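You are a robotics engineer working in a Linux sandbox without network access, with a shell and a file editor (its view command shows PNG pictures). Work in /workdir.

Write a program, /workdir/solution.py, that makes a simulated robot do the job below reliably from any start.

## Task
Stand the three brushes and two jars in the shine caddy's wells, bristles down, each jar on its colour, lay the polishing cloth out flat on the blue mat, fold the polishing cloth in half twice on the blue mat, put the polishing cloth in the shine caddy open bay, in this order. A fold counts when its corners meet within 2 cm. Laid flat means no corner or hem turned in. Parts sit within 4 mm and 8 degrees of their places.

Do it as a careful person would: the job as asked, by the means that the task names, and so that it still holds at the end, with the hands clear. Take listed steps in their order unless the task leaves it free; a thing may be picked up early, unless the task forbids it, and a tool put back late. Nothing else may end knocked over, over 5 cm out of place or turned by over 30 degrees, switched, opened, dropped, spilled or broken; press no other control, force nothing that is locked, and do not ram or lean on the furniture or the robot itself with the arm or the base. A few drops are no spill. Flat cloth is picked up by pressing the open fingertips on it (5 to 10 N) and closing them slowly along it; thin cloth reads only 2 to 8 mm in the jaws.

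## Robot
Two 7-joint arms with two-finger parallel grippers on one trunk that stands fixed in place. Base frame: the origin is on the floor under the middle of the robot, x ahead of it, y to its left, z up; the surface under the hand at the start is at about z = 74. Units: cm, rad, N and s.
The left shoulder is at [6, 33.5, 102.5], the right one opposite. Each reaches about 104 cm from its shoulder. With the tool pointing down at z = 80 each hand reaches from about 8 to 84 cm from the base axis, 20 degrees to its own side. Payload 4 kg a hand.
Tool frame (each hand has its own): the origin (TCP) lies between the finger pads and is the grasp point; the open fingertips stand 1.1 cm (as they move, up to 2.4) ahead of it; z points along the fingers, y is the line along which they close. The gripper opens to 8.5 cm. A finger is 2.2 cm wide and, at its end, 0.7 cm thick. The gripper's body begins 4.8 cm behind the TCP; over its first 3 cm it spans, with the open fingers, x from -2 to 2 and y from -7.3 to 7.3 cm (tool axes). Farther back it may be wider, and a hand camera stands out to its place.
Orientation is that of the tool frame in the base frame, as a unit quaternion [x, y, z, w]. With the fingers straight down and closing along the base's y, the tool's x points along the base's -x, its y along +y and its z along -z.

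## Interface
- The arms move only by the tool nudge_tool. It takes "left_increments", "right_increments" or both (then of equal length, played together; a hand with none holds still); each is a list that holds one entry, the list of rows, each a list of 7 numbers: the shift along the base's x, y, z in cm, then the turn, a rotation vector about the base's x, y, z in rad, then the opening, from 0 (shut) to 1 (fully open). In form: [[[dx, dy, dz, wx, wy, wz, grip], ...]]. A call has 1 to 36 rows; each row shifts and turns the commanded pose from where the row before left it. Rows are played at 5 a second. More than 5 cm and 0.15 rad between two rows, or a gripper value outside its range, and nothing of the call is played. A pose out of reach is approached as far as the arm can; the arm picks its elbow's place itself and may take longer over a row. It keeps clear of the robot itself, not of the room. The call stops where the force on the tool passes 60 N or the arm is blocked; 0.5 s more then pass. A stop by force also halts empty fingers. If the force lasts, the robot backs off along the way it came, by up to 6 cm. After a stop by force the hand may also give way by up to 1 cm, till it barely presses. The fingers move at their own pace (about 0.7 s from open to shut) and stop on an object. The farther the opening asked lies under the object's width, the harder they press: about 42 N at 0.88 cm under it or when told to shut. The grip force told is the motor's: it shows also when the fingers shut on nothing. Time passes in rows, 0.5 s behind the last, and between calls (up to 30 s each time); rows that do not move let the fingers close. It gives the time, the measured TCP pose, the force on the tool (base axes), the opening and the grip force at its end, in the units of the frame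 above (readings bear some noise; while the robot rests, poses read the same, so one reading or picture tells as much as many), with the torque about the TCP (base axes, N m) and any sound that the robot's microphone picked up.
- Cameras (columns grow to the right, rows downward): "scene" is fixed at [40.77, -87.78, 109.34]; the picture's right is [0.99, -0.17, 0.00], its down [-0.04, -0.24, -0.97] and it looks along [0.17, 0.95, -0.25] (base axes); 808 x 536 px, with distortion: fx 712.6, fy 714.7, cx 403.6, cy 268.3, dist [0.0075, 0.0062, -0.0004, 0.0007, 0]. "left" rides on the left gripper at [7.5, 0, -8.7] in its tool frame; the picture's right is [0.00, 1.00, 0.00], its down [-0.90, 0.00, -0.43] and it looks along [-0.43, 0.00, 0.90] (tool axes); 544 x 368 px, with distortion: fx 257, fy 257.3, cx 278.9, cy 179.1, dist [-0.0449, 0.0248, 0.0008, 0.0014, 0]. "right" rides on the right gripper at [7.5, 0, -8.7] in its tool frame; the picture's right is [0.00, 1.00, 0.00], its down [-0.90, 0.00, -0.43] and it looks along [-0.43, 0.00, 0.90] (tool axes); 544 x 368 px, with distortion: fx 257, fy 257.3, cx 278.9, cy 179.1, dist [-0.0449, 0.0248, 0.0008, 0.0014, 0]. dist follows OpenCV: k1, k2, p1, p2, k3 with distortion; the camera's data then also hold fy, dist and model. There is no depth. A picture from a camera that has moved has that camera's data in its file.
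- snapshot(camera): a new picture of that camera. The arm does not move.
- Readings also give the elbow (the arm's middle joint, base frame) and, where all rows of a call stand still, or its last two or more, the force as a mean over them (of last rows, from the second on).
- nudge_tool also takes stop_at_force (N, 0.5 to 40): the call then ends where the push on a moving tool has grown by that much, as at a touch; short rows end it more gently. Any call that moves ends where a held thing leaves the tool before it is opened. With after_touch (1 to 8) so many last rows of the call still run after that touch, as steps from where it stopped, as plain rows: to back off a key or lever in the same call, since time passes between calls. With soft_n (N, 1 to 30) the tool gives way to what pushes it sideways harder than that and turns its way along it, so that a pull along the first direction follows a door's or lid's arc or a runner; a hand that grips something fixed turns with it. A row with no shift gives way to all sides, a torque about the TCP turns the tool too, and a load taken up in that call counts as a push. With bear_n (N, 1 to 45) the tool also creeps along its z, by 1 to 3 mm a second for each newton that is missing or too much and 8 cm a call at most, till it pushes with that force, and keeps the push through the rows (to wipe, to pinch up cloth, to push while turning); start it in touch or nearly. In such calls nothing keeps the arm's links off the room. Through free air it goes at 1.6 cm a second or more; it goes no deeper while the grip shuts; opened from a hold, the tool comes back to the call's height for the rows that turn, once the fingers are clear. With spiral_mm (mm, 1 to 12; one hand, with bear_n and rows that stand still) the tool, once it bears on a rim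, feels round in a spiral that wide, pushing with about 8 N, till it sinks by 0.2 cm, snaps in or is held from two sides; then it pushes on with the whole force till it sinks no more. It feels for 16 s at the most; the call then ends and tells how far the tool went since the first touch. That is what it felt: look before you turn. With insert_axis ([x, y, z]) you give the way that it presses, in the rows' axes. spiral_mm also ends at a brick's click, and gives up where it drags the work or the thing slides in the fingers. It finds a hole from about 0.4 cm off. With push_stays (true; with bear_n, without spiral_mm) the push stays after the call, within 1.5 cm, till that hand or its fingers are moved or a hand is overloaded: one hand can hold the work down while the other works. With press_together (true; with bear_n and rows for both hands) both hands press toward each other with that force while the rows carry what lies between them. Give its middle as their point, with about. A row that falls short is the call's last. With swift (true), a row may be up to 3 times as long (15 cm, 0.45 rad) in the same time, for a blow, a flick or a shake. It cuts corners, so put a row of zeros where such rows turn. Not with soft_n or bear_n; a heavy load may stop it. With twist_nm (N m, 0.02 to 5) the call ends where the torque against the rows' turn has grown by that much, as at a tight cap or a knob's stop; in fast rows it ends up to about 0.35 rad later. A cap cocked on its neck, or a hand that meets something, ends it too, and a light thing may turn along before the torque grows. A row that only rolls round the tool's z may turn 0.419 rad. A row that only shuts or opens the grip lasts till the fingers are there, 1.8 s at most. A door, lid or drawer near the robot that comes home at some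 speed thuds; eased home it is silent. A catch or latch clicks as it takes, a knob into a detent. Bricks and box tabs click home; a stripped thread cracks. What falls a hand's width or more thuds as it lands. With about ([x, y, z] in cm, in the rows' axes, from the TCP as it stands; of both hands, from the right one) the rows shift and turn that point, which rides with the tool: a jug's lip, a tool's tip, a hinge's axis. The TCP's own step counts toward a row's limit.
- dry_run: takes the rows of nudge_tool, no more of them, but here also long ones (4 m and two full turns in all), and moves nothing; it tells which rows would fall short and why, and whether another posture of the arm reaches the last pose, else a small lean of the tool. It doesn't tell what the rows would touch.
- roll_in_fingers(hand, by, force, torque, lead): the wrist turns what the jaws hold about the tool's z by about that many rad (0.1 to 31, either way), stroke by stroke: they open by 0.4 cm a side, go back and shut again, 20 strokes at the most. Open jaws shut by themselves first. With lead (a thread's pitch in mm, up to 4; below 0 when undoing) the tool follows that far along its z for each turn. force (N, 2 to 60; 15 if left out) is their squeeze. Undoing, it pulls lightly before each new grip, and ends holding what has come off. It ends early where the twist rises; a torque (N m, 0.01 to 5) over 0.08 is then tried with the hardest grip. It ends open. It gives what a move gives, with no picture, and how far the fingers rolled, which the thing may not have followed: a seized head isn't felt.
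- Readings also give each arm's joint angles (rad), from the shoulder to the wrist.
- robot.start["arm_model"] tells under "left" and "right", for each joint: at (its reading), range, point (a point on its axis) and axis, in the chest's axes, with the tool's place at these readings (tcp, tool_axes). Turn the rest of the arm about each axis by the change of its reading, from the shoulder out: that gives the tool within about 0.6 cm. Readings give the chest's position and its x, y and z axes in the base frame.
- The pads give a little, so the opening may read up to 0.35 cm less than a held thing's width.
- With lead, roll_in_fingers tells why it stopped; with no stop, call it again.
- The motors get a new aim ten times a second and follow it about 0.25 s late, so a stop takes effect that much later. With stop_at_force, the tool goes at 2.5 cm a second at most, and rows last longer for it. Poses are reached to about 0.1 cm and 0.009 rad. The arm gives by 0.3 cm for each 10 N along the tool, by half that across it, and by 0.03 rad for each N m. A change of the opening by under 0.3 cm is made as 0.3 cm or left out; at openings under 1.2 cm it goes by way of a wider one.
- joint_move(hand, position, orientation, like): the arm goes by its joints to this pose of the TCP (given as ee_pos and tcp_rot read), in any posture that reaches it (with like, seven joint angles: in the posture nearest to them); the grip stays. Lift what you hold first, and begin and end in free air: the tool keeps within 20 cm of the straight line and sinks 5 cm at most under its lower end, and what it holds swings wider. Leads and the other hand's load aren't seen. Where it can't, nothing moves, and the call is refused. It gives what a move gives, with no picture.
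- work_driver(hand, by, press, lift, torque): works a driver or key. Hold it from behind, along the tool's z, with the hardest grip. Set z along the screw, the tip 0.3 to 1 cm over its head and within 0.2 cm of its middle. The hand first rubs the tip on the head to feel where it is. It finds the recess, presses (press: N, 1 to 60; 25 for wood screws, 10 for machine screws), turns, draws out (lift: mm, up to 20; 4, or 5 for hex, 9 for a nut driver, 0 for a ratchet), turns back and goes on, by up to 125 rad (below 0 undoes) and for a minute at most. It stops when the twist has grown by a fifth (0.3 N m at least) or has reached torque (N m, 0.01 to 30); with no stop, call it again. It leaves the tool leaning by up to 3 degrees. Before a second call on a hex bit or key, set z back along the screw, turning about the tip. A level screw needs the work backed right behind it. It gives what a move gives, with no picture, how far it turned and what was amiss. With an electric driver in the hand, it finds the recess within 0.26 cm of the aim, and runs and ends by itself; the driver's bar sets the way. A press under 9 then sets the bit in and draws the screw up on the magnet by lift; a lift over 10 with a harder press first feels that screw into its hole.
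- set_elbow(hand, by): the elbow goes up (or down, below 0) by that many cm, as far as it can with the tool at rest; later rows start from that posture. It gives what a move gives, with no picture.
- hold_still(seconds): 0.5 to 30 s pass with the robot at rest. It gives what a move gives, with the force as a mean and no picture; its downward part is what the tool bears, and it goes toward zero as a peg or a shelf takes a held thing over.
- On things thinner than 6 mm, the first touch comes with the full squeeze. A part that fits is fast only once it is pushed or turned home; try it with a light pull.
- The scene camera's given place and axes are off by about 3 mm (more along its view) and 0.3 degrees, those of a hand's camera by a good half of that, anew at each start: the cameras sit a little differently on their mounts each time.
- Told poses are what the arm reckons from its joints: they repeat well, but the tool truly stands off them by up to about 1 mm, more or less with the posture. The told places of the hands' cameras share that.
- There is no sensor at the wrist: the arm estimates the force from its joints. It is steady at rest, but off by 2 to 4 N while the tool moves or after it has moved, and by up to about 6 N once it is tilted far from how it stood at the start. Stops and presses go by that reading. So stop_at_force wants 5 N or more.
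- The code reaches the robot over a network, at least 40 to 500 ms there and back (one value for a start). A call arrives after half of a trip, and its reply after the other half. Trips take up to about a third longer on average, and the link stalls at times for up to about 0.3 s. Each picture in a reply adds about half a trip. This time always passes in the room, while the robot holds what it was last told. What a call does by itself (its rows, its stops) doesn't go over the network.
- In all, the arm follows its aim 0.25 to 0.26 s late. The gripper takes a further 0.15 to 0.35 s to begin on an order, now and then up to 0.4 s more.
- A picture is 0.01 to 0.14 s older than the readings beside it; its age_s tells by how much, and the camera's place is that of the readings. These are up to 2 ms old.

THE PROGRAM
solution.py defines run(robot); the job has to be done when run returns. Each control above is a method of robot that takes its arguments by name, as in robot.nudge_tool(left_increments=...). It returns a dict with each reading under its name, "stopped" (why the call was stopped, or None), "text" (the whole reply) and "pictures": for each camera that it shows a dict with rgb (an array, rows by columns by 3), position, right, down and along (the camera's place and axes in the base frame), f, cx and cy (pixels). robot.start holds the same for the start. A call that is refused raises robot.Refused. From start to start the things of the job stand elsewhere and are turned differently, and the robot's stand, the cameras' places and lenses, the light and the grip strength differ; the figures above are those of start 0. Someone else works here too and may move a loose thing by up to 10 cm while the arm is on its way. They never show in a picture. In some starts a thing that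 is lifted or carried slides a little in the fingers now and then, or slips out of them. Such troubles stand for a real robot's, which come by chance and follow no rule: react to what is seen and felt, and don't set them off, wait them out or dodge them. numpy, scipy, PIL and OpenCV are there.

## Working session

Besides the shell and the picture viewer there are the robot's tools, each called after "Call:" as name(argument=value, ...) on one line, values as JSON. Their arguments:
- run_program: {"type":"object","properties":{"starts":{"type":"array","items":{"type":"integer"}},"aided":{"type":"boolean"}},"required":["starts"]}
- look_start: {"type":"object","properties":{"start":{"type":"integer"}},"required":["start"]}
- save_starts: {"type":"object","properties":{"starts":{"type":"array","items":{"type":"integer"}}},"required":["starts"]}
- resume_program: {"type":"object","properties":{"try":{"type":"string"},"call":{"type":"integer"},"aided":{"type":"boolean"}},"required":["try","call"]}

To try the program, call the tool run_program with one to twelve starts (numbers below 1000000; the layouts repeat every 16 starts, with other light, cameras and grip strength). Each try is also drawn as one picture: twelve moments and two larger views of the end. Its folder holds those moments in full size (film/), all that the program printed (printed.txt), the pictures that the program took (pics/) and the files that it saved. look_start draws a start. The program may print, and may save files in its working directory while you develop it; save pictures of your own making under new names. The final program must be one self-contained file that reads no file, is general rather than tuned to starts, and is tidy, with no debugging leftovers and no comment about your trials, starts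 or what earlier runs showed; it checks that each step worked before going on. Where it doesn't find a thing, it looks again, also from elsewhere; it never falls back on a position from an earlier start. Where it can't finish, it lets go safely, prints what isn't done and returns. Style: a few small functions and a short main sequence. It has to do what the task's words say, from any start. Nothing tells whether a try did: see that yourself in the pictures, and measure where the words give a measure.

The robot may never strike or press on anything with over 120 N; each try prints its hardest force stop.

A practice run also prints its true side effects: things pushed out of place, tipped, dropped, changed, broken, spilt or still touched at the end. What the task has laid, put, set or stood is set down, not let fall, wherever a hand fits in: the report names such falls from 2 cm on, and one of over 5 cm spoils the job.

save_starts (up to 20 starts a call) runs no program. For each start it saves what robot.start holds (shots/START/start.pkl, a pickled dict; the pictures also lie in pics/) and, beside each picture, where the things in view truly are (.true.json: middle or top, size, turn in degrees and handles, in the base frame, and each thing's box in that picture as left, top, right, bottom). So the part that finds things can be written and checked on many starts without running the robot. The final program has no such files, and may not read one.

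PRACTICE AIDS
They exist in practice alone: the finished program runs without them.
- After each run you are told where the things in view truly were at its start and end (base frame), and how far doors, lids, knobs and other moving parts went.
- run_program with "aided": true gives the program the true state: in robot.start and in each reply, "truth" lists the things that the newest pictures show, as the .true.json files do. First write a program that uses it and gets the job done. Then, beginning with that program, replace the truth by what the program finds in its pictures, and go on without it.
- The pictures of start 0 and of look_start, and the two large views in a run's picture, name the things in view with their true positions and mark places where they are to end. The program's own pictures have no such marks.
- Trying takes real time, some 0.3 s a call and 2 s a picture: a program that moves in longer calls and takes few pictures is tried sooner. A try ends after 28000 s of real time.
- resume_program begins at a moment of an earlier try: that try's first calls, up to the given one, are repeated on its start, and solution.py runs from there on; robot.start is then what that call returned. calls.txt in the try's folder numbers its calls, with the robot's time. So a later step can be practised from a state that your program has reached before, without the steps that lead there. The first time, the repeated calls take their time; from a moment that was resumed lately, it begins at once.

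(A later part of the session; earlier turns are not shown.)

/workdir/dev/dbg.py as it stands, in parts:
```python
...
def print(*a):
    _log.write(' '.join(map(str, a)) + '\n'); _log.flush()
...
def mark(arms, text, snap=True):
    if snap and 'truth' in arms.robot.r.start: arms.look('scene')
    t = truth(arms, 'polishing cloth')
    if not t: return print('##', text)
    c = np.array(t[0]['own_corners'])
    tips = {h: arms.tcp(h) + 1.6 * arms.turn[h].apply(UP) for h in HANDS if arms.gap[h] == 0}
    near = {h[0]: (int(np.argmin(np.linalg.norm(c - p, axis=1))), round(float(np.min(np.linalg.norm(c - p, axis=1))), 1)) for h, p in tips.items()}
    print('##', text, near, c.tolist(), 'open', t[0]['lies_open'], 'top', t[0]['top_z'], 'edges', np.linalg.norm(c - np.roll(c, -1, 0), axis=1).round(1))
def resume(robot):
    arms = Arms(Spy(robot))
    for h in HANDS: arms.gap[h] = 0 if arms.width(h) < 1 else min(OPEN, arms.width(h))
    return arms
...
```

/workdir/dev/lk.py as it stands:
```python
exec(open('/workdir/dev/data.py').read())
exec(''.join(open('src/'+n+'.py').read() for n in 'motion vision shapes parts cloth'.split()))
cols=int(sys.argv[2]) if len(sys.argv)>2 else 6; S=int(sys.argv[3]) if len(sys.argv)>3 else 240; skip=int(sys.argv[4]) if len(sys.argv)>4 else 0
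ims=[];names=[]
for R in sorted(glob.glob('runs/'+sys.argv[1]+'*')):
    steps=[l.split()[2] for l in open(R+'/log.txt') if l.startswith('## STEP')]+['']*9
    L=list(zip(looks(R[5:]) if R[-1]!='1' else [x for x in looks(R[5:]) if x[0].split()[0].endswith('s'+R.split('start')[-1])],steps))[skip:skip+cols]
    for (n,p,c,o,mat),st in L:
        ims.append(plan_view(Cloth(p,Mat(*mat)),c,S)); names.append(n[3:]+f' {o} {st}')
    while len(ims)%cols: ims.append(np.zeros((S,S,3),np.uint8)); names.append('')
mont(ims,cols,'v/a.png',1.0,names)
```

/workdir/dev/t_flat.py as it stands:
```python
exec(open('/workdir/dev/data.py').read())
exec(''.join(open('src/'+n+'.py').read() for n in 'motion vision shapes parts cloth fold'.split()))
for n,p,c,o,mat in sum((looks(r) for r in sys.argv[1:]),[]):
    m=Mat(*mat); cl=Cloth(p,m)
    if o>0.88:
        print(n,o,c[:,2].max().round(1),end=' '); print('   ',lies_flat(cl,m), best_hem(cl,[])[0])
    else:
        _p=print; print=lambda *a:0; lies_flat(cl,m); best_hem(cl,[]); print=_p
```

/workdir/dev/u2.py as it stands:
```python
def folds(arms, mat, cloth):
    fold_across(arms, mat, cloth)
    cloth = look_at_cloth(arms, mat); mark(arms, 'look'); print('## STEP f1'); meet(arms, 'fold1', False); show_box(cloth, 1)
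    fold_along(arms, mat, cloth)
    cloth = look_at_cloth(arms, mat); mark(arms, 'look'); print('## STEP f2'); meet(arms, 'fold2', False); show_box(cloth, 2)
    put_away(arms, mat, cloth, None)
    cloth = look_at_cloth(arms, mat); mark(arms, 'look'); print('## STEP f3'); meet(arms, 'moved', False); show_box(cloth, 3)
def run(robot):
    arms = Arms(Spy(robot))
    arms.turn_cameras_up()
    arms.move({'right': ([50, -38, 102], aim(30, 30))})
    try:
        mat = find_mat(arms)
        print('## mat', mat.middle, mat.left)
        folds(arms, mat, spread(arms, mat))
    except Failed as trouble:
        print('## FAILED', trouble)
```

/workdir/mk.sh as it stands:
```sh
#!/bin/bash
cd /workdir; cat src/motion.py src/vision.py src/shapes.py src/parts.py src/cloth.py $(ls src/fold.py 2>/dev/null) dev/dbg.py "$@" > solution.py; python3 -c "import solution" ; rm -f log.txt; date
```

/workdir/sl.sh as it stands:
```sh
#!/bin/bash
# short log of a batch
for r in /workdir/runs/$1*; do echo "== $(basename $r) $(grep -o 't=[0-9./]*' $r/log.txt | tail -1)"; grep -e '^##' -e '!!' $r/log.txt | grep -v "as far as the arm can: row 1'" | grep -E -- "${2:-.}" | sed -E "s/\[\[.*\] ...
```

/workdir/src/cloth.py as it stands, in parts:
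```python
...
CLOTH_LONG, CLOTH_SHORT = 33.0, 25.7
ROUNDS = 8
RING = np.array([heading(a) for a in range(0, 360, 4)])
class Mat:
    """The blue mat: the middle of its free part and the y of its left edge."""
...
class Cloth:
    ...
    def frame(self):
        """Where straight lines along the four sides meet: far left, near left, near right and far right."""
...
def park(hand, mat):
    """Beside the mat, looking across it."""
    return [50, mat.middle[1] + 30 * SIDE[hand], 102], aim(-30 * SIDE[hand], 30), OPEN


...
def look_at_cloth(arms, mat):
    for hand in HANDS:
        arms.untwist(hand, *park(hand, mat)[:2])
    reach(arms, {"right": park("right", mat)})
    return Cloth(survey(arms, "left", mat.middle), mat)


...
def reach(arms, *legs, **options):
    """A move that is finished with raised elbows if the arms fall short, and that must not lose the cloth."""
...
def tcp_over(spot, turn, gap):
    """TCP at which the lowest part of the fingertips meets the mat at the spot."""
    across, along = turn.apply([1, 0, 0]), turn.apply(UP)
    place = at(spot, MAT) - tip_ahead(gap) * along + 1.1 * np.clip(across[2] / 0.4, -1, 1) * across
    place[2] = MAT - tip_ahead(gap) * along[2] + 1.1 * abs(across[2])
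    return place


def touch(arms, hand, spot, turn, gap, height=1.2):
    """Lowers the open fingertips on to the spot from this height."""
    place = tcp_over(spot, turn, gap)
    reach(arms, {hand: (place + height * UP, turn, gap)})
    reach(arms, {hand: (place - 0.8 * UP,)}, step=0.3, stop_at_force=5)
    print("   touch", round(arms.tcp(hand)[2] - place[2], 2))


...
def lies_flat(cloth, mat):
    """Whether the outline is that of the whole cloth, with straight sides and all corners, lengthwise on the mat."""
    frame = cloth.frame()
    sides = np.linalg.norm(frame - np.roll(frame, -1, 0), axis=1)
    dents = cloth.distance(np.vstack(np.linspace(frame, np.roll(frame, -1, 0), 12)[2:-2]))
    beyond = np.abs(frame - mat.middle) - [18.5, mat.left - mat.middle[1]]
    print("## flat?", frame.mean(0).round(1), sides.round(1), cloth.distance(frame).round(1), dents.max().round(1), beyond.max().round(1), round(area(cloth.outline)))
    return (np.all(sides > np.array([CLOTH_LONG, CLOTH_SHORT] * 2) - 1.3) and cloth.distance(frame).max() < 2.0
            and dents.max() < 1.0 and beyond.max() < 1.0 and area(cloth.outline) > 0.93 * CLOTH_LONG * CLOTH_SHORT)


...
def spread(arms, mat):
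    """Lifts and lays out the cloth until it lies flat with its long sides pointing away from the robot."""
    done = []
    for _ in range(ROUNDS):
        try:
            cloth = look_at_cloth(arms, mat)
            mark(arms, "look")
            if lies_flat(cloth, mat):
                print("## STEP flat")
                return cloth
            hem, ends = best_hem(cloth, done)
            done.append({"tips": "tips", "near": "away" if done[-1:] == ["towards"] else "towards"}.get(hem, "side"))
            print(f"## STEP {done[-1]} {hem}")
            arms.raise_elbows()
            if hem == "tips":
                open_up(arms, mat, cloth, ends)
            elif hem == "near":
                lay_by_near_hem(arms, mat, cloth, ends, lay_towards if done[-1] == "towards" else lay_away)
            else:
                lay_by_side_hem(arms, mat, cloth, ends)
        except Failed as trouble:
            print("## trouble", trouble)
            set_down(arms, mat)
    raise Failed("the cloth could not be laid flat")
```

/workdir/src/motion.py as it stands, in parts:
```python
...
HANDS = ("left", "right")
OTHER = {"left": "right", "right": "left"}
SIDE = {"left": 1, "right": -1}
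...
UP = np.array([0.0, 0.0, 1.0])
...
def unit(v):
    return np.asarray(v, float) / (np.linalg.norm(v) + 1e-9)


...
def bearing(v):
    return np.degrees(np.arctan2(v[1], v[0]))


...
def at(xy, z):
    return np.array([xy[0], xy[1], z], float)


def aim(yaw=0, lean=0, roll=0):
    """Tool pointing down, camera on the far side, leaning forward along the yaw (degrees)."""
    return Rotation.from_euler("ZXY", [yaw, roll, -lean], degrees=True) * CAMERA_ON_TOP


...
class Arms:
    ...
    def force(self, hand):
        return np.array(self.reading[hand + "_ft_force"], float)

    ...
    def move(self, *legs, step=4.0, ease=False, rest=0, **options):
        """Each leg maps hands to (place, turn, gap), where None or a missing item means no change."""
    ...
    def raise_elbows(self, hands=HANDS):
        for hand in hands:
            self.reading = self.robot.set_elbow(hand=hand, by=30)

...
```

Call:
resume_program(try="048_start5", call=62, aided=true)

```text
start 5: the program crashed; ended at 171 s after 31 calls; force stops 0; side effects: polishing cloth is still touched; picture: runs/050_start5/film.png
truly, at the start (base frame, cm): black cream jar middle [65.2, -23.6, 76.9], turned 0.0 degrees; brown cream jar middle [57.4, -23.6, 76.9], turned 0.0 degrees; dauber brush middle [71.8, -23.3, 78.7], turned -90.0 degrees; dauber brush middle [71.8, -31.3, 78.7], turned -90.0 degrees; shine brush middle [61.2, -31.3, 76.8], turned 0.0 degrees; polishing cloth middle [78.4, 0.7, 76.0], its own corners [[69.9, 6.0, 74.2], [72.1, -4.4, 74.2], [86.4, 5.6, 74.2], [83.3, 9.1, 75.0]], 27% lying open; blue mat top [70.8, 3.0, 74.1], turned -90.0 degrees; shine caddy open bay top [64.3, -27.3, 74.8], turned 0.0 degrees; thumb nut middle [55.8, -41.2, 74.7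], turned -90.0 degrees; spacer middle [55.8, -46.8, 75.7], turned -90.0 degrees; navy cream jar middle [57.3, 26.3, 76.1], turned -90.0 degrees; thumb nut middle [62.0, -41.2, 74.7], turned -90.0 degrees; spacer middle [62.0, -46.8, 75.7], turned -90.0 degrees; suede brush middle [68.3, 26.3, 76.0], turned -2.0 degrees; thumb nut middle [68.2, -41.2, 74.7], turned -90.0 degrees; sole brush middle [56.3, -56.5, 76.0], turned -88.0 degrees
truly, at the end (base frame, cm): black cream jar middle [65.2, -23.6, 76.9], turned 0.0 degrees; brown cream jar middle [57.4, -23.6, 76.9], turned 0.0 degrees; dauber brush middle [71.8, -23.3, 78.7], turned -90.0 degrees; dauber brush middle [71.8, -31.3, 78.7], turned -90.0 degrees; shine brush middle [61.2, -31.3, 76.8], turned 0.0 degrees; polishing cloth middle [63.9, 4.0, 74.3], its own corners [[79.4, -9.6, 74.4], [50.4, -6.0, 74.1], [51.0, 17.0, 74.1], [80.6, 15.9, 74.3]], 97% lying open; blue mat top [70.8, 3.0, 74.1], turned -90.0 degrees; shine caddy open bay top [64.3, -27.3, 74.8], turned 0.0 degrees; shine caddy middle [71.0, -27.3, 75.4], turned 0.0 degrees; thumb nut middle [55.8, -41.2, 74.7], turned -90.0 degrees; thumb nut middle [62.0, -41.2, 74.7], turned -90.0 degrees; spacer middle [55.8, -46.8, 75.7], turned -90.0 degrees; spacer middle [62.0, -46.8, 75.7], turned -90.0 degrees; navy cream jar middle [57.3, 26.3, 76.1], turned -90.0 degrees; thumb nut middle [68.2, -41.2, 74.7], turned -90.0 degrees; spacer middle [68.2, -46.8, 75.7], turned -90.0 degrees
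truly, parts that move: brown carton right wall turns from 90 (shut) to 0 (open) degrees: 2 at the start, 2 to 2 on the way, 2 at the end; brown carton right top flap turns from 90 (shut) to 0 (open) degrees: -0 at the start, -0 to -0 on the way, -0 at the end; brown carton right bottom flap turns from 90 (shut) to 0 (open) degrees: -0 at the start, -0 to -0 on the way, -0 at the end; brown carton back bottom flap turns from 90 (shut) to 0 (open) degrees: 0 at the start, 0 to 0 on the way, 0 at the end; brown carton back wall turns from 90 (shut) to 0 (open) degrees: 178 at the start, 178 to 178 on the way, 178 at the end
Traceback (most recent call last):
  File "solution.py", line 1178, in run
    stroke(arms, 'left', nr - 4 * out + 4 * left, nr + 1.5 * out - 1.5 * left, clear)
    ~~~~~~^^^^^^^^^^^^^^^^^^^^^^^^^^^^^^^^^^^^^^^^^^^^^^^^^^^^^^^^^^^^^^^^^^^^^^^^^^^
  File "solution.py", line 1160, in stroke
    reach(arms, {hand: (p,)}, {hand: (q,)}, step=0.7)
    ~~~~~^^^^^^^^^^^^^^^^^^^^^^^^^^^^^^^^^^^^^^^^^^^^
  File "solution.py", line 752, in reach
    raise Failed("the hands cannot get there")
<run_path>.Failed: the hands cannot get there
```

```bash
cd /workdir; ./sl.sh 049 . 1500; ./sl.sh 050 . 1500; python3 dev/lk.py '0[45][90]_start[58]' 3 420
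```

```text
== 049_start8 t=237.0/55
mat [70.9 2.7] 20.6;look o0.95 ;STEP start;flat? [70. 3.] [31.8 25.9 31.2 25.3] [0.1 1. 0.1 0.6] 0.3 -1.4 802;f [ 0.7 -0.7 -0.9];f [ 1.4 -1.5 1.2];f [0.4 0. 0.1];f [ 1.8 2.1 -0.3]; !! [left hand out of reach: the arm would meet the other arm; ;

== 050_start5 t=171.2/87
mat [70.9 2.7] 20.6;look o0.97 ;STEP start;flat? [69.4 1.6] [31.6 25.4 31.6 25.2] [0.3 0.5 1.7 0.2] 0.4 -0.5 791;f [ 1.8 -1.1 -0.1];f [ 1.8 -1.6 -1.5];f [ 0.7 -1. -0.5];f [ 0.9 -2. -0.2]; !! [left hand out of reach: the arm would meet the other arm; ;
```

View /workdir/v/a.png

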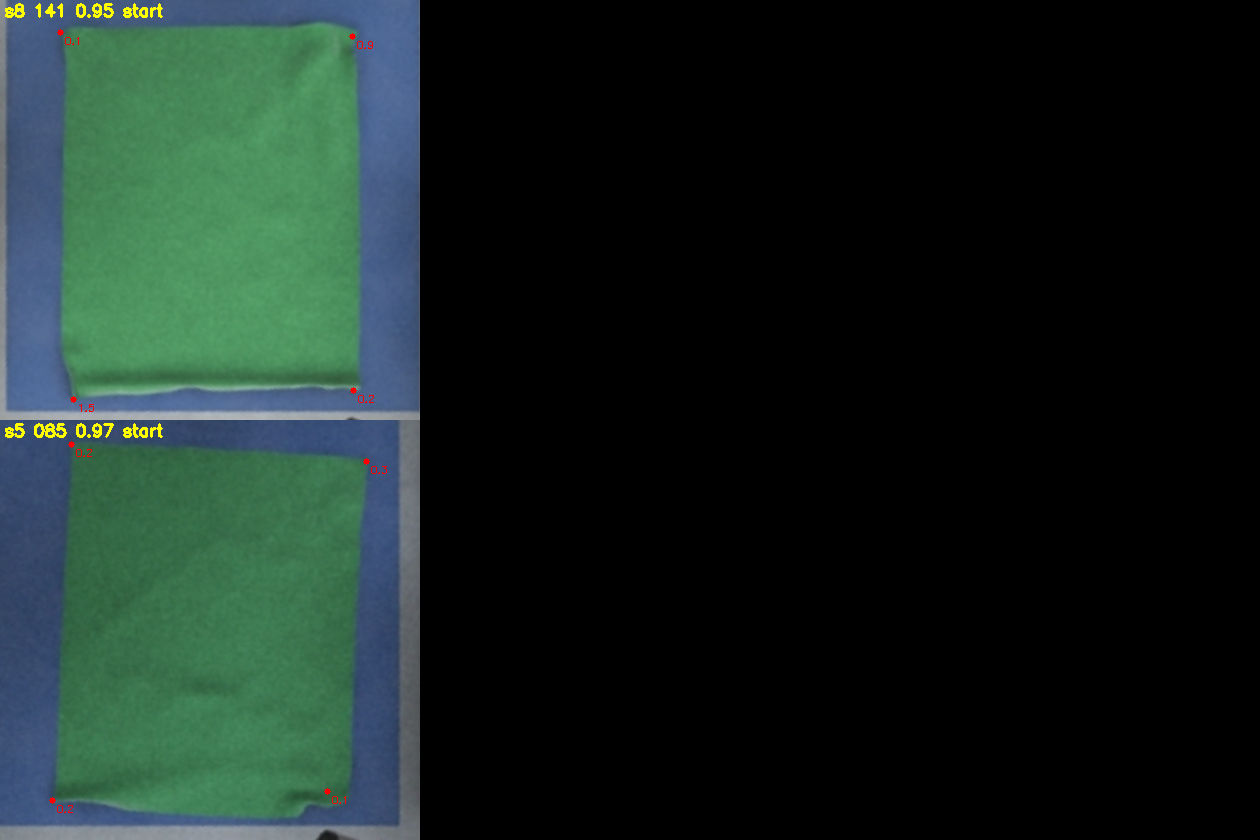

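```bash
cd /workdir && cat > dev/e23.py <<'EOF'
def stroke(arms, hand, start, end, clear, turn, gap=0.5):
    reach(arms, {hand: (tcp_over(start, turn, gap) + 4 * UP, turn, gap)})
    touch(arms, hand, start, turn, gap, 1.0)
    p = arms.place[hand] + clear * UP
    q = p + at(end - start, 0)
    reach(arms, {hand: (p,)}, {hand: (q,)}, step=0.7)
    print('## f', arms.force(hand), arms.force(OTHER[hand]))
    reach(arms, {hand: (q + 4 * UP,)})
def hold(arms, hand, spot, turn, gap=6):
    reach(arms, {hand: (tcp_over(spot, turn, gap) + 6 * UP, turn, gap)})
    touch(arms, hand, spot, turn, gap, 1.0)
    arms.move({hand: (arms.place[hand] - 0.55 * UP,)}, rest=2)
    print('## hold', arms.force(hand))
def see(arms, mat, name):
    cloth = look_at_cloth(arms, mat); mark(arms, 'look'); print('## STEP', name); lies_flat(cloth, mat)
    return cloth
def run(robot):
    arms = resume(robot)
    mat = Mat([70.9, 2.7], 20.6)
    print('## mat', mat.middle, mat.left)
    cloth = see(arms, mat, 'start')
    for clear in (0.1, -0.15):
        fl, nl, nr, fr = cloth.frame()
        out, left = unit(nl - fl), unit(nl - nr)
        for hand, corner in (('right', nr), ('left', nl)):
            o = OTHER[hand]; side = SIDE[hand] * left
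            reach(arms, {h: park(h, mat) for h in HANDS})
            arms.raise_elbows()
            hold(arms, o, corner - 12 * out - 11 * side, aim(-60 * SIDE[o], 40))
            turn = aim(-35 * SIDE[hand], 30)
            stroke(arms, hand, corner - 4 * out - 4 * side, corner + 1.5 * out + 1.5 * side, clear, turn)
            stroke(arms, hand, corner - 4 * out - 8 * side, corner + 2 * out - 7 * side, clear, turn)
            reach(arms, {o: (arms.place[o] + 8 * UP,)})
            reach(arms, {h: park(h, mat) for h in HANDS})
        cloth = see(arms, mat, f'skim{clear}')
EOF
./mk.sh dev/e23.py
```

```text
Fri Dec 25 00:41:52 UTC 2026
```

Call:
resume_program(try="048_start8", call=111, aided=true)

```text
start 8: the program ran to its end; ended at 329 s after 88 calls; force stops 0; side effects: none; picture: runs/051_start8/film.png
truly, at the start (base frame, cm): black cream jar middle [65.2, -23.6, 76.9], turned 0.0 degrees; brown cream jar middle [57.4, -23.6, 76.9], turned 0.0 degrees; dauber brush middle [71.8, -23.3, 78.7], turned -90.0 degrees; dauber brush middle [71.8, -31.3, 78.7], turned -90.0 degrees; shine brush middle [61.2, -31.3, 76.8], turned 0.0 degrees; polishing cloth middle [79.1, 1.2, 75.9], its own corners [[70.7, 7.0, 74.2], [70.1, -1.2, 74.4], [86.1, 0.7, 74.2], [85.0, 12.5, 74.4]], 33% lying open; blue mat top [70.8, 3.0, 74.1], turned -90.0 degrees; shine caddy open bay top [64.3, -27.3, 74.8], turned 0.0 degrees; navy cream jar middle [57.3, 26.3, 76.1], turned -90.0 degrees; spacer middle [55.8, -46.8, 75.7], turned -90.0 degrees; thumb nut middle [55.8, -41.2, 74.7], turned -90.0 degrees; spacer middle [62.0, -46.8, 75.7], turned -90.0 degrees; thumb nut middle [62.0, -41.2, 74.7], turned -90.0 degrees; suede brush middle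 [68.3, 26.3, 76.0], turned -2.0 degrees; sole brush middle [56.3, -56.5, 76.0], turned -88.0 degrees; spacer middle [68.2, -46.8, 75.7], turned -90.0 degrees
truly, at the end (base frame, cm): black cream jar middle [65.2, -23.6, 76.9], turned 0.0 degrees; brown cream jar middle [57.4, -23.6, 76.9], turned 0.0 degrees; dauber brush middle [71.8, -23.3, 78.7], turned -90.0 degrees; dauber brush middle [71.8, -31.3, 78.7], turned -90.0 degrees; shine brush middle [61.2, -31.3, 76.8], turned 0.0 degrees; polishing cloth middle [61.1, 6.3, 74.4], its own corners [[48.0, -4.8, 70.9], [76.1, -5.0, 75.1], [73.1, 20.3, 74.2], [47.7, 18.6, 75.3]], 80% lying open; blue mat top [70.8, 3.0, 74.1], turned -90.0 degrees; shine caddy open bay top [64.3, -27.3, 74.8], turned 0.0 degrees; thumb nut middle [55.8, -41.2, 74.7], turned -90.0 degrees; thumb nut middle [62.0, -41.2, 74.7], turned -90.0 degrees; spacer middle [55.8, -46.8, 75.7], turned -90.0 degrees; spacer middle [62.0, -46.8, 75.7], turned -90.0 degrees; thumb nut middle [68.2, -41.2, 74.7], turned -90.0 degrees; shine caddy middle [71.0, -27.3, 75.4], turned 0.0 degrees; spacer middle [68.2, -46.8, 75.7], turned -90.0 degrees; navy cream jar middle [57.3, 26.3, 76.1], turned -90.0 degrees
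truly, parts that move: brown carton right bottom flap turns from 90 (shut) to 0 (open) degrees: -0 at the start, -0 to -0 on the way, -0 at the end; brown carton back bottom flap turns from 90 (shut) to 0 (open) degrees: 0 at the start, 0 to 0 on the way, 0 at the end; brown carton right wall turns from 90 (shut) to 0 (open) degrees: 2 at the start, 2 to 2 on the way, 2 at the end; brown carton back wall turns from 90 (shut) to 0 (open) degrees: 178 at the start, 178 to 178 on the way, 178 at the end; brown carton right top flap turns from 90 (shut) to 0 (open) degrees: -0 at the start, -0 to -0 on the way, -0 at the end
```

Call:
resume_program(try="048_start5", call=62, aided=true)

```text
start 5: the program ran to its end; ended at 271 s after 88 calls; force stops 0; side effects: none; picture: runs/052_start5/film.png
truly, at the start (base frame, cm): black cream jar middle [65.2, -23.6, 76.9], turned 0.0 degrees; brown cream jar middle [57.4, -23.6, 76.9], turned 0.0 degrees; dauber brush middle [71.8, -23.3, 78.7], turned -90.0 degrees; dauber brush middle [71.8, -31.3, 78.7], turned -90.0 degrees; shine brush middle [61.2, -31.3, 76.8], turned 0.0 degrees; polishing cloth middle [78.4, 0.7, 76.0], its own corners [[69.9, 6.0, 74.2], [72.1, -4.4, 74.2], [86.4, 5.6, 74.2], [83.3, 9.1, 75.0]], 27% lying open; blue mat top [70.8, 3.0, 74.1], turned -90.0 degrees; shine caddy open bay top [64.3, -27.3, 74.8], turned 0.0 degrees; thumb nut middle [55.8, -41.2, 74.7], turned -90.0 degrees; spacer middle [55.8, -46.8, 75.7], turned -90.0 degrees; navy cream jar middle [57.3, 26.3, 76.1], turned -90.0 degrees; thumb nut middle [62.0, -41.2, 74.7], turned -90.0 degrees; spacer middle [62.0, -46.8, 75.7], turned -90.0 degrees; suede brush middle [68.3, 26.3, 76.0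], turned -2.0 degrees; thumb nut middle [68.2, -41.2, 74.7], turned -90.0 degrees; sole brush middle [56.3, -56.5, 76.0], turned -88.0 degrees
truly, at the end (base frame, cm): black cream jar middle [65.2, -23.6, 76.9], turned 0.0 degrees; brown cream jar middle [57.4, -23.6, 76.9], turned 0.0 degrees; dauber brush middle [71.8, -23.3, 78.7], turned -90.0 degrees; dauber brush middle [71.8, -31.3, 78.7], turned -90.0 degrees; shine brush middle [61.2, -31.3, 76.8], turned 0.0 degrees; polishing cloth middle [60.9, -2.7, 74.0], its own corners [[77.9, -14.0, 74.4], [48.1, -14.7, 72.6], [48.4, 8.4, 69.3], [74.7, 11.5, 74.3]], 89% lying open; blue mat top [70.8, 3.0, 74.1], turned -90.0 degrees; shine caddy open bay top [64.3, -27.3, 74.8], turned 0.0 degrees; thumb nut middle [55.8, -41.2, 74.7], turned -90.0 degrees; thumb nut middle [62.0, -41.2, 74.7], turned -90.0 degrees; spacer middle [55.8, -46.8, 75.7], turned -90.0 degrees; spacer middle [62.0, -46.8, 75.7], turned -90.0 degrees; thumb nut middle [68.2, -41.2, 74.7], turned -90.0 degrees; shine caddy middle [71.0, -27.3, 75.4], turned 0.0 degrees; spacer middle [68.2, -46.8, 75.7], turned -90.0 degrees; navy cream jar middle [57.3, 26.3, 76.1], turned -90.0 degrees
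truly, parts that move: brown carton right bottom flap turns from 90 (shut) to 0 (open) degrees: -0 at the start, -0 to -0 on the way, -0 at the end; brown carton back bottom flap turns from 90 (shut) to 0 (open) degrees: 0 at the start, 0 to 0 on the way, 0 at the end; brown carton right wall turns from 90 (shut) to 0 (open) degrees: 2 at the start, 2 to 2 on the way, 2 at the end; brown carton back wall turns from 90 (shut) to 0 (open) degrees: 178 at the start, 178 to 178 on the way, 178 at the end
```

```bash
cd /workdir; ./sl.sh '05[12]' . 1800; python3 dev/lk.py '05[12]' 3 420
```

```text
== 051_start8 t=329.1/258
mat [70.9 2.7] 20.6;look o0.95 ;STEP start;flat? [70. 3.] [31.8 26. 31.2 25.2] [0.1 1. 0.1 0.5] 0.3 -1.4 802;hold [-2.6 3.2 9.4];f [0. 0.2 1.3] [-1.4 1. 1.7];f [ 0.1 -0.6 0.9] [-1.1 1.3 0.6];hold [-1.2 -1.7 8.2];f [ 3.8 -2. 1.8] [-1.2 0.8 2. ];f [ 1.2 -1.1 0.5] [ 0. -0.8 1.1];look o0.91 ;STEP skim0.1;flat? [65.6 5.3] [31. 24.5 30.6 25.9] [0.1 0.2 0.5 1.2] 0.4 3.5 770;hold [-1.6 1. 9.7];f [1.4 0.5 3. ] [-1. -2.8 2.1];f [ 0.6 -1. 2.4] [-0.6 -2.3 2.3];hold [ 0. -1.4 8.2];f [ 14.1 -14.1 -1.1] [-13.4 13.1 3.3];f [ 2.1 -0.1 -0.2] [-0.3 0.4 1.1];look o0.8 ;STEP skim-0.15;flat? [61.8 6. ] [25.9 23.9 29.8 24.4] [0.2 0.5 1.2 1.2] 1.2 4.8 669;

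== 052_start5 t=270.0/269
mat [70.9 2.7] 20.6;look o0.97 ;STEP start;flat? [69.4 1.6] [31.6 25.4 31.6 25.2] [0.3 0.6 1.7 0.1] 0.4 -0.5 791;hold [ 0.2 -1.2 6.9];f [3.6 2.3 2.4] [ 0.7 -3.5 0.8];f [ 1.3 -0.3 -1.1] [ 1.7 -1.6 0.6];hold [-0.2 -3. 7.4];f [ 1.2 -1.1 -0.4] [ 1.8 -1.3 0.9];f [ 2.3 -2.7 -1.3] [1.5 0.1 0.8];look o0.92 ;STEP skim0.1;flat? [66.4 -0.5] [32.8 23.3 29.7 25.8] [1.2 0.1 0.7 0.2] 0.8 1.7 761;hold [ 1.2 -0.4 6.6];f [3.4 2.1 1.9] [ 1. -1.1 1.3];f [ 2. -0.8 0.2] [ 1.2 -0.6 0.3];hold [0.9 0. 7.5];f [ 1. -0.1 -1. ] [0. 0.9 2. ];f [ 3.5 -1.5 1.7] [-1.7 1.7 1.6];look o0.89 ;STEP skim-0.15;flat? [62.7 -2.7] [27.5 24.4 29.1 25.2] [0.4 0.4 0.1 0.3] 2.3 4.4 697;
```

View /workdir/v/a.png

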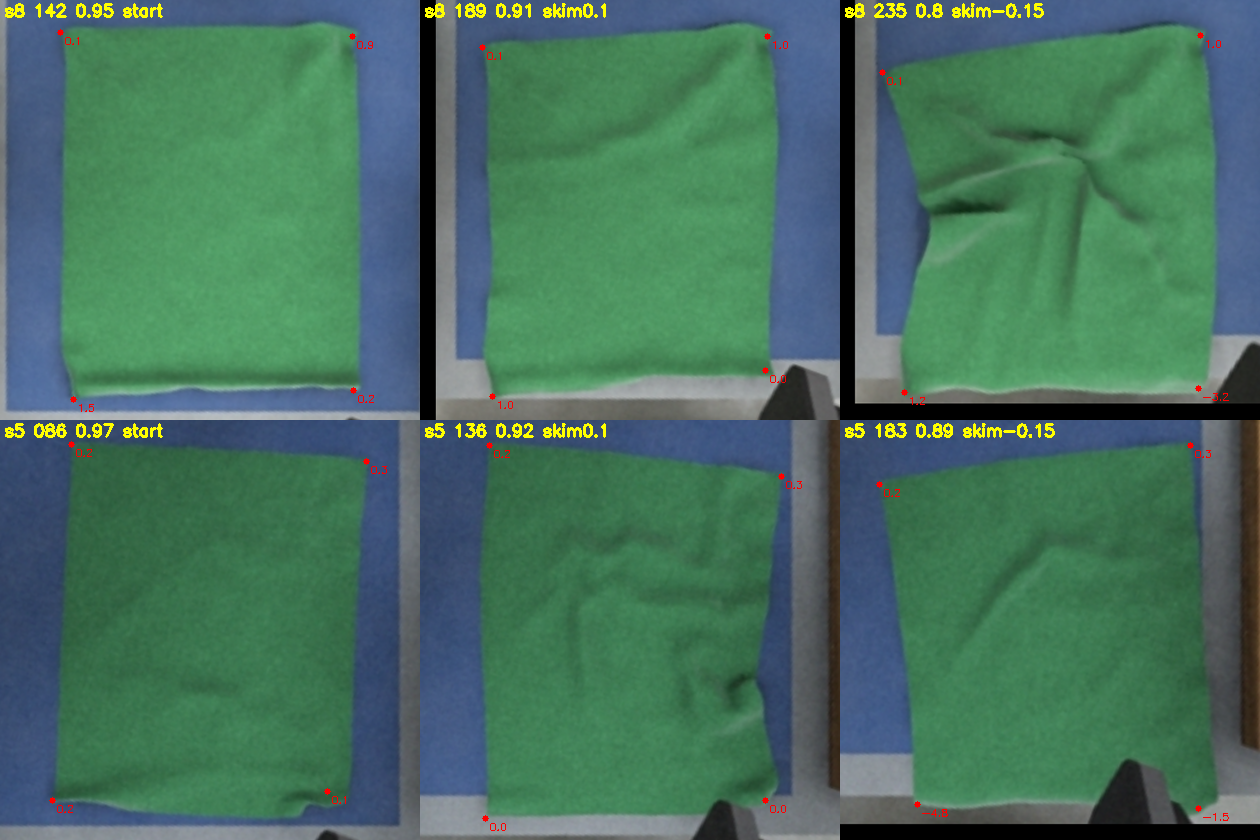

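```bash
cd /workdir && cat > dev/e23.py <<'EOF'
def stroke(arms, hand, start, end, clear, turn, gap=0.5):
    touch(arms, hand, start, turn, gap, 2.0)
    p = arms.place[hand] + clear * UP
    q = p + at(end - start, 0)
    reach(arms, {hand: (p,)}, {hand: ((p + q) / 2,)}, step=0.7)
    print('## f', arms.force(hand), arms.force(OTHER[hand]))
    reach(arms, {hand: (q,)}, {hand: (q + 3 * UP,)}, step=0.7)
def hold(arms, hand, spot, turn, gap=4):
    reach(arms, {hand: (tcp_over(spot, turn, gap) + 6 * UP, turn, gap)})
    touch(arms, hand, spot, turn, gap, 1.0)
    arms.move({hand: ()}, rest=4, bear_n=14, push_stays=True, insert_axis=[0, 0, -1])
    print('## hold', arms.force(hand))
def see(arms, mat, name):
    cloth = look_at_cloth(arms, mat); mark(arms, 'look'); print('## STEP', name); lies_flat(cloth, mat)
    return cloth
def run(robot):
    arms = resume(robot)
    mat = Mat([70.9, 2.7], 20.6)
    print('## mat', mat.middle, mat.left)
    cloth = see(arms, mat, 'start')
    fl, nl, nr, fr = cloth.frame()
    mid = (fl + nl + nr + fr) / 4
    for hand, corner, far, clear in (('right', nr, nl, -0.05), ('left', nl, nr, 0.1)):
        o = OTHER[hand]
        reach(arms, {hand: park(hand, mat)})
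        arms.raise_elbows()
        hold(arms, o, mid, aim(-80 * SIDE[o], 42))
        for s in (0.0, 0.2, 0.42):
            p = corner + s * (far - corner); way = unit(p - mid)
            turn = aim(bearing(-way), 25)
            if s == 0: reach(arms, {hand: (tcp_over(p, turn, 1) + 6 * UP, turn, 0.5)})
            stroke(arms, hand, p - (5.5 if s == 0 else 4) * way, p + 2 * way, clear, turn)
        reach(arms, {hand: park(hand, mat)})
        reach(arms, {o: (arms.place[o] + 8 * UP,)})
        cloth = see(arms, mat, f'skim{clear}')
EOF
./mk.sh dev/e23.py
```

```text
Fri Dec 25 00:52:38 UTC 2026
```

Call:
resume_program(try="048_start8", call=111, aided=true)

```text
start 8: the program ran to its end; ended at 290 s after 56 calls; force stops 0; side effects: none; picture: runs/053_start8/film.png
truly, at the start (base frame, cm): black cream jar middle [65.2, -23.6, 76.9], turned 0.0 degrees; brown cream jar middle [57.4, -23.6, 76.9], turned 0.0 degrees; dauber brush middle [71.8, -23.3, 78.7], turned -90.0 degrees; dauber brush middle [71.8, -31.3, 78.7], turned -90.0 degrees; shine brush middle [61.2, -31.3, 76.8], turned 0.0 degrees; polishing cloth middle [79.1, 1.2, 75.9], its own corners [[70.7, 7.0, 74.2], [70.1, -1.2, 74.4], [86.1, 0.7, 74.2], [85.0, 12.5, 74.4]], 33% lying open; blue mat top [70.8, 3.0, 74.1], turned -90.0 degrees; shine caddy open bay top [64.3, -27.3, 74.8], turned 0.0 degrees; navy cream jar middle [57.3, 26.3, 76.1], turned -90.0 degrees; spacer middle [55.8, -46.8, 75.7], turned -90.0 degrees; thumb nut middle [55.8, -41.2, 74.7], turned -90.0 degrees; spacer middle [62.0, -46.8, 75.7], turned -90.0 degrees; thumb nut middle [62.0, -41.2, 74.7], turned -90.0 degrees; suede brush middle [68.3, 26.3, 76.0], turned -2.0 degrees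; sole brush middle [56.3, -56.5, 76.0], turned -88.0 degrees; spacer middle [68.2, -46.8, 75.7], turned -90.0 degrees
truly, at the end (base frame, cm): black cream jar middle [65.2, -23.6, 76.9], turned 0.0 degrees; brown cream jar middle [57.4, -23.6, 76.9], turned 0.0 degrees; dauber brush middle [71.8, -23.3, 78.7], turned -90.0 degrees; dauber brush middle [71.8, -31.3, 78.7], turned -90.0 degrees; shine brush middle [61.2, -31.3, 76.8], turned 0.0 degrees; polishing cloth middle [67.7, 3.6, 74.7], its own corners [[51.0, -5.7, 74.1], [82.3, -7.9, 75.1], [79.6, 17.5, 74.2], [61.8, 12.8, 75.3]], 74% lying open; blue mat top [70.8, 3.0, 74.1], turned -90.0 degrees; shine caddy open bay top [64.3, -27.3, 74.8], turned 0.0 degrees; thumb nut middle [55.8, -41.2, 74.7], turned -90.0 degrees; thumb nut middle [62.0, -41.2, 74.7], turned -90.0 degrees; spacer middle [55.8, -46.8, 75.7], turned -90.0 degrees; spacer middle [62.0, -46.8, 75.7], turned -90.0 degrees; thumb nut middle [68.2, -41.2, 74.7], turned -90.0 degrees; shine caddy middle [71.0, -27.3, 75.4], turned 0.0 degrees; spacer middle [68.2, -46.8, 75.7], turned -90.0 degrees; navy cream jar middle [57.3, 26.3, 76.1], turned -90.0 degrees
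truly, parts that move: brown carton right bottom flap turns from 90 (shut) to 0 (open) degrees: -0 at the start, -0 to -0 on the way, -0 at the end; brown carton back bottom flap turns from 90 (shut) to 0 (open) degrees: 0 at the start, 0 to 0 on the way, 0 at the end; brown carton right wall turns from 90 (shut) to 0 (open) degrees: 2 at the start, 2 to 2 on the way, 2 at the end
```

```bash
cd /workdir; ./sl.sh '053' . 1800; python3 dev/lk.py '053' 3 480
```

```text
== 053_start8 t=289.5/179
mat [70.9 2.7] 20.6;look o0.95 ;STEP start;flat? [70.1 3. ] [31.8 26. 31.3 25.3] [0.1 1. 0.1 0.6] 0.2 -1.4 804;hold [-4.5 2.2 14.3];f [2.2 0.9 2.4] [-4.7 1.8 14.4];f [0.7 0.3 2.3] [-4.8 2.1 14.4];f [ 2.3 -1. 2. ] [-4.7 2. 14.4]; !! [stopped in row 2 (left hand: the held thing left the tool;look o0.92 ;STEP skim-0.05;flat? [68.8 2.5] [32.3 23.7 31. 25.5] [0.5 1.1 0.2 0.6] 0.3 -0.6 777;hold [-5.5 -3.8 14. ];f [ 0.2 -0.9 0.3] [-4.5 -3. 14. ];f [0.1 0.6 1.2] [-5.7 1.1 14.4];f [ 1.5 -0.4 0.4] [-5.6 1.1 14.4]; !! [stopped in row 2 (right hand: the held thing left the too;look o0.74 ;STEP skim0.1;flat? [67.1 3.4] [26.9 18.2 33.7 27.2] [0.4 3.4 0.4 2. ] 2.2 1.8 622;
```

View /workdir/v/a.png

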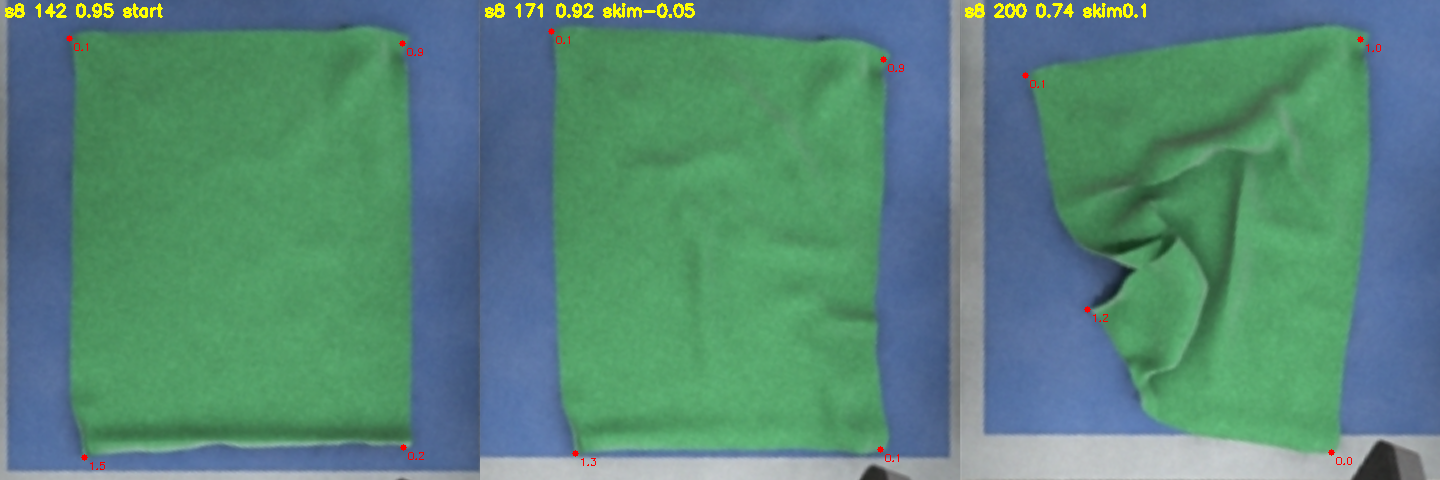

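```bash
cd /workdir && grep -h STEP runs/048_start[258]/log.txt | tr '\n' ';'; sed -i 's/^ROUNDS = 8/ROUNDS = 7/; s/CLOTH_SHORT\] \* 2) - 1.3)/CLOTH_SHORT] * 2) - [1.6, 1.1] * 2)/' src/cloth.py && sed -i 's/    raise Failed("the cloth could not be laid flat")/    cloth = look_at_cloth(arms, mat); mark(arms, "look"); lies_flat(cloth, mat)\n    raise Failed("the cloth could not be laid flat")/' src/cloth.py && ./mk.sh dev/u2.py && python3 dev/t_flat.py 046 | head -3
```

```text
## STEP tips 12.6 14.4 False d0.8 t10;## STEP left tips 27.5 17.1 False d0.8 t-8;## STEP tips 29.5 18.7 False d0.8 t10;## STEP towards 24.7 31.5 False d0.3 t-8;## STEP away 25.0 30.8 True d0.8 t10;## STEP tips 11.4 0.0 False d0.3 t10;## STEP towards 25.0 31.8 False d0.8 t10;## STEP away 25.1 30.7 False d0.8 t10;## STEP towards 25.2 31.6 False d0.3 t10;## STEP side 24.3 30.8 False d0.3 t10;## STEP tips 9.7 16.2 False d0.8 t10;## STEP side 21.5 31.7 False d0.3 t10;## STEP tips 22.0 32.3 False d0.3 t10;## STEP towards 25.2 28.9 False d0.8 t10;## STEP away 24.6 31.6 True d0.8 t10;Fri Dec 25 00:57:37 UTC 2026
046s6 135 0.95 75.1 ## flat? [70.   4.4] [31.2 24.3 32.  26.2] [0.4 0.2 0.5 0.5] 0.2 -1.4 790
## doubts 2.0 1.5 1.1
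    False near
```

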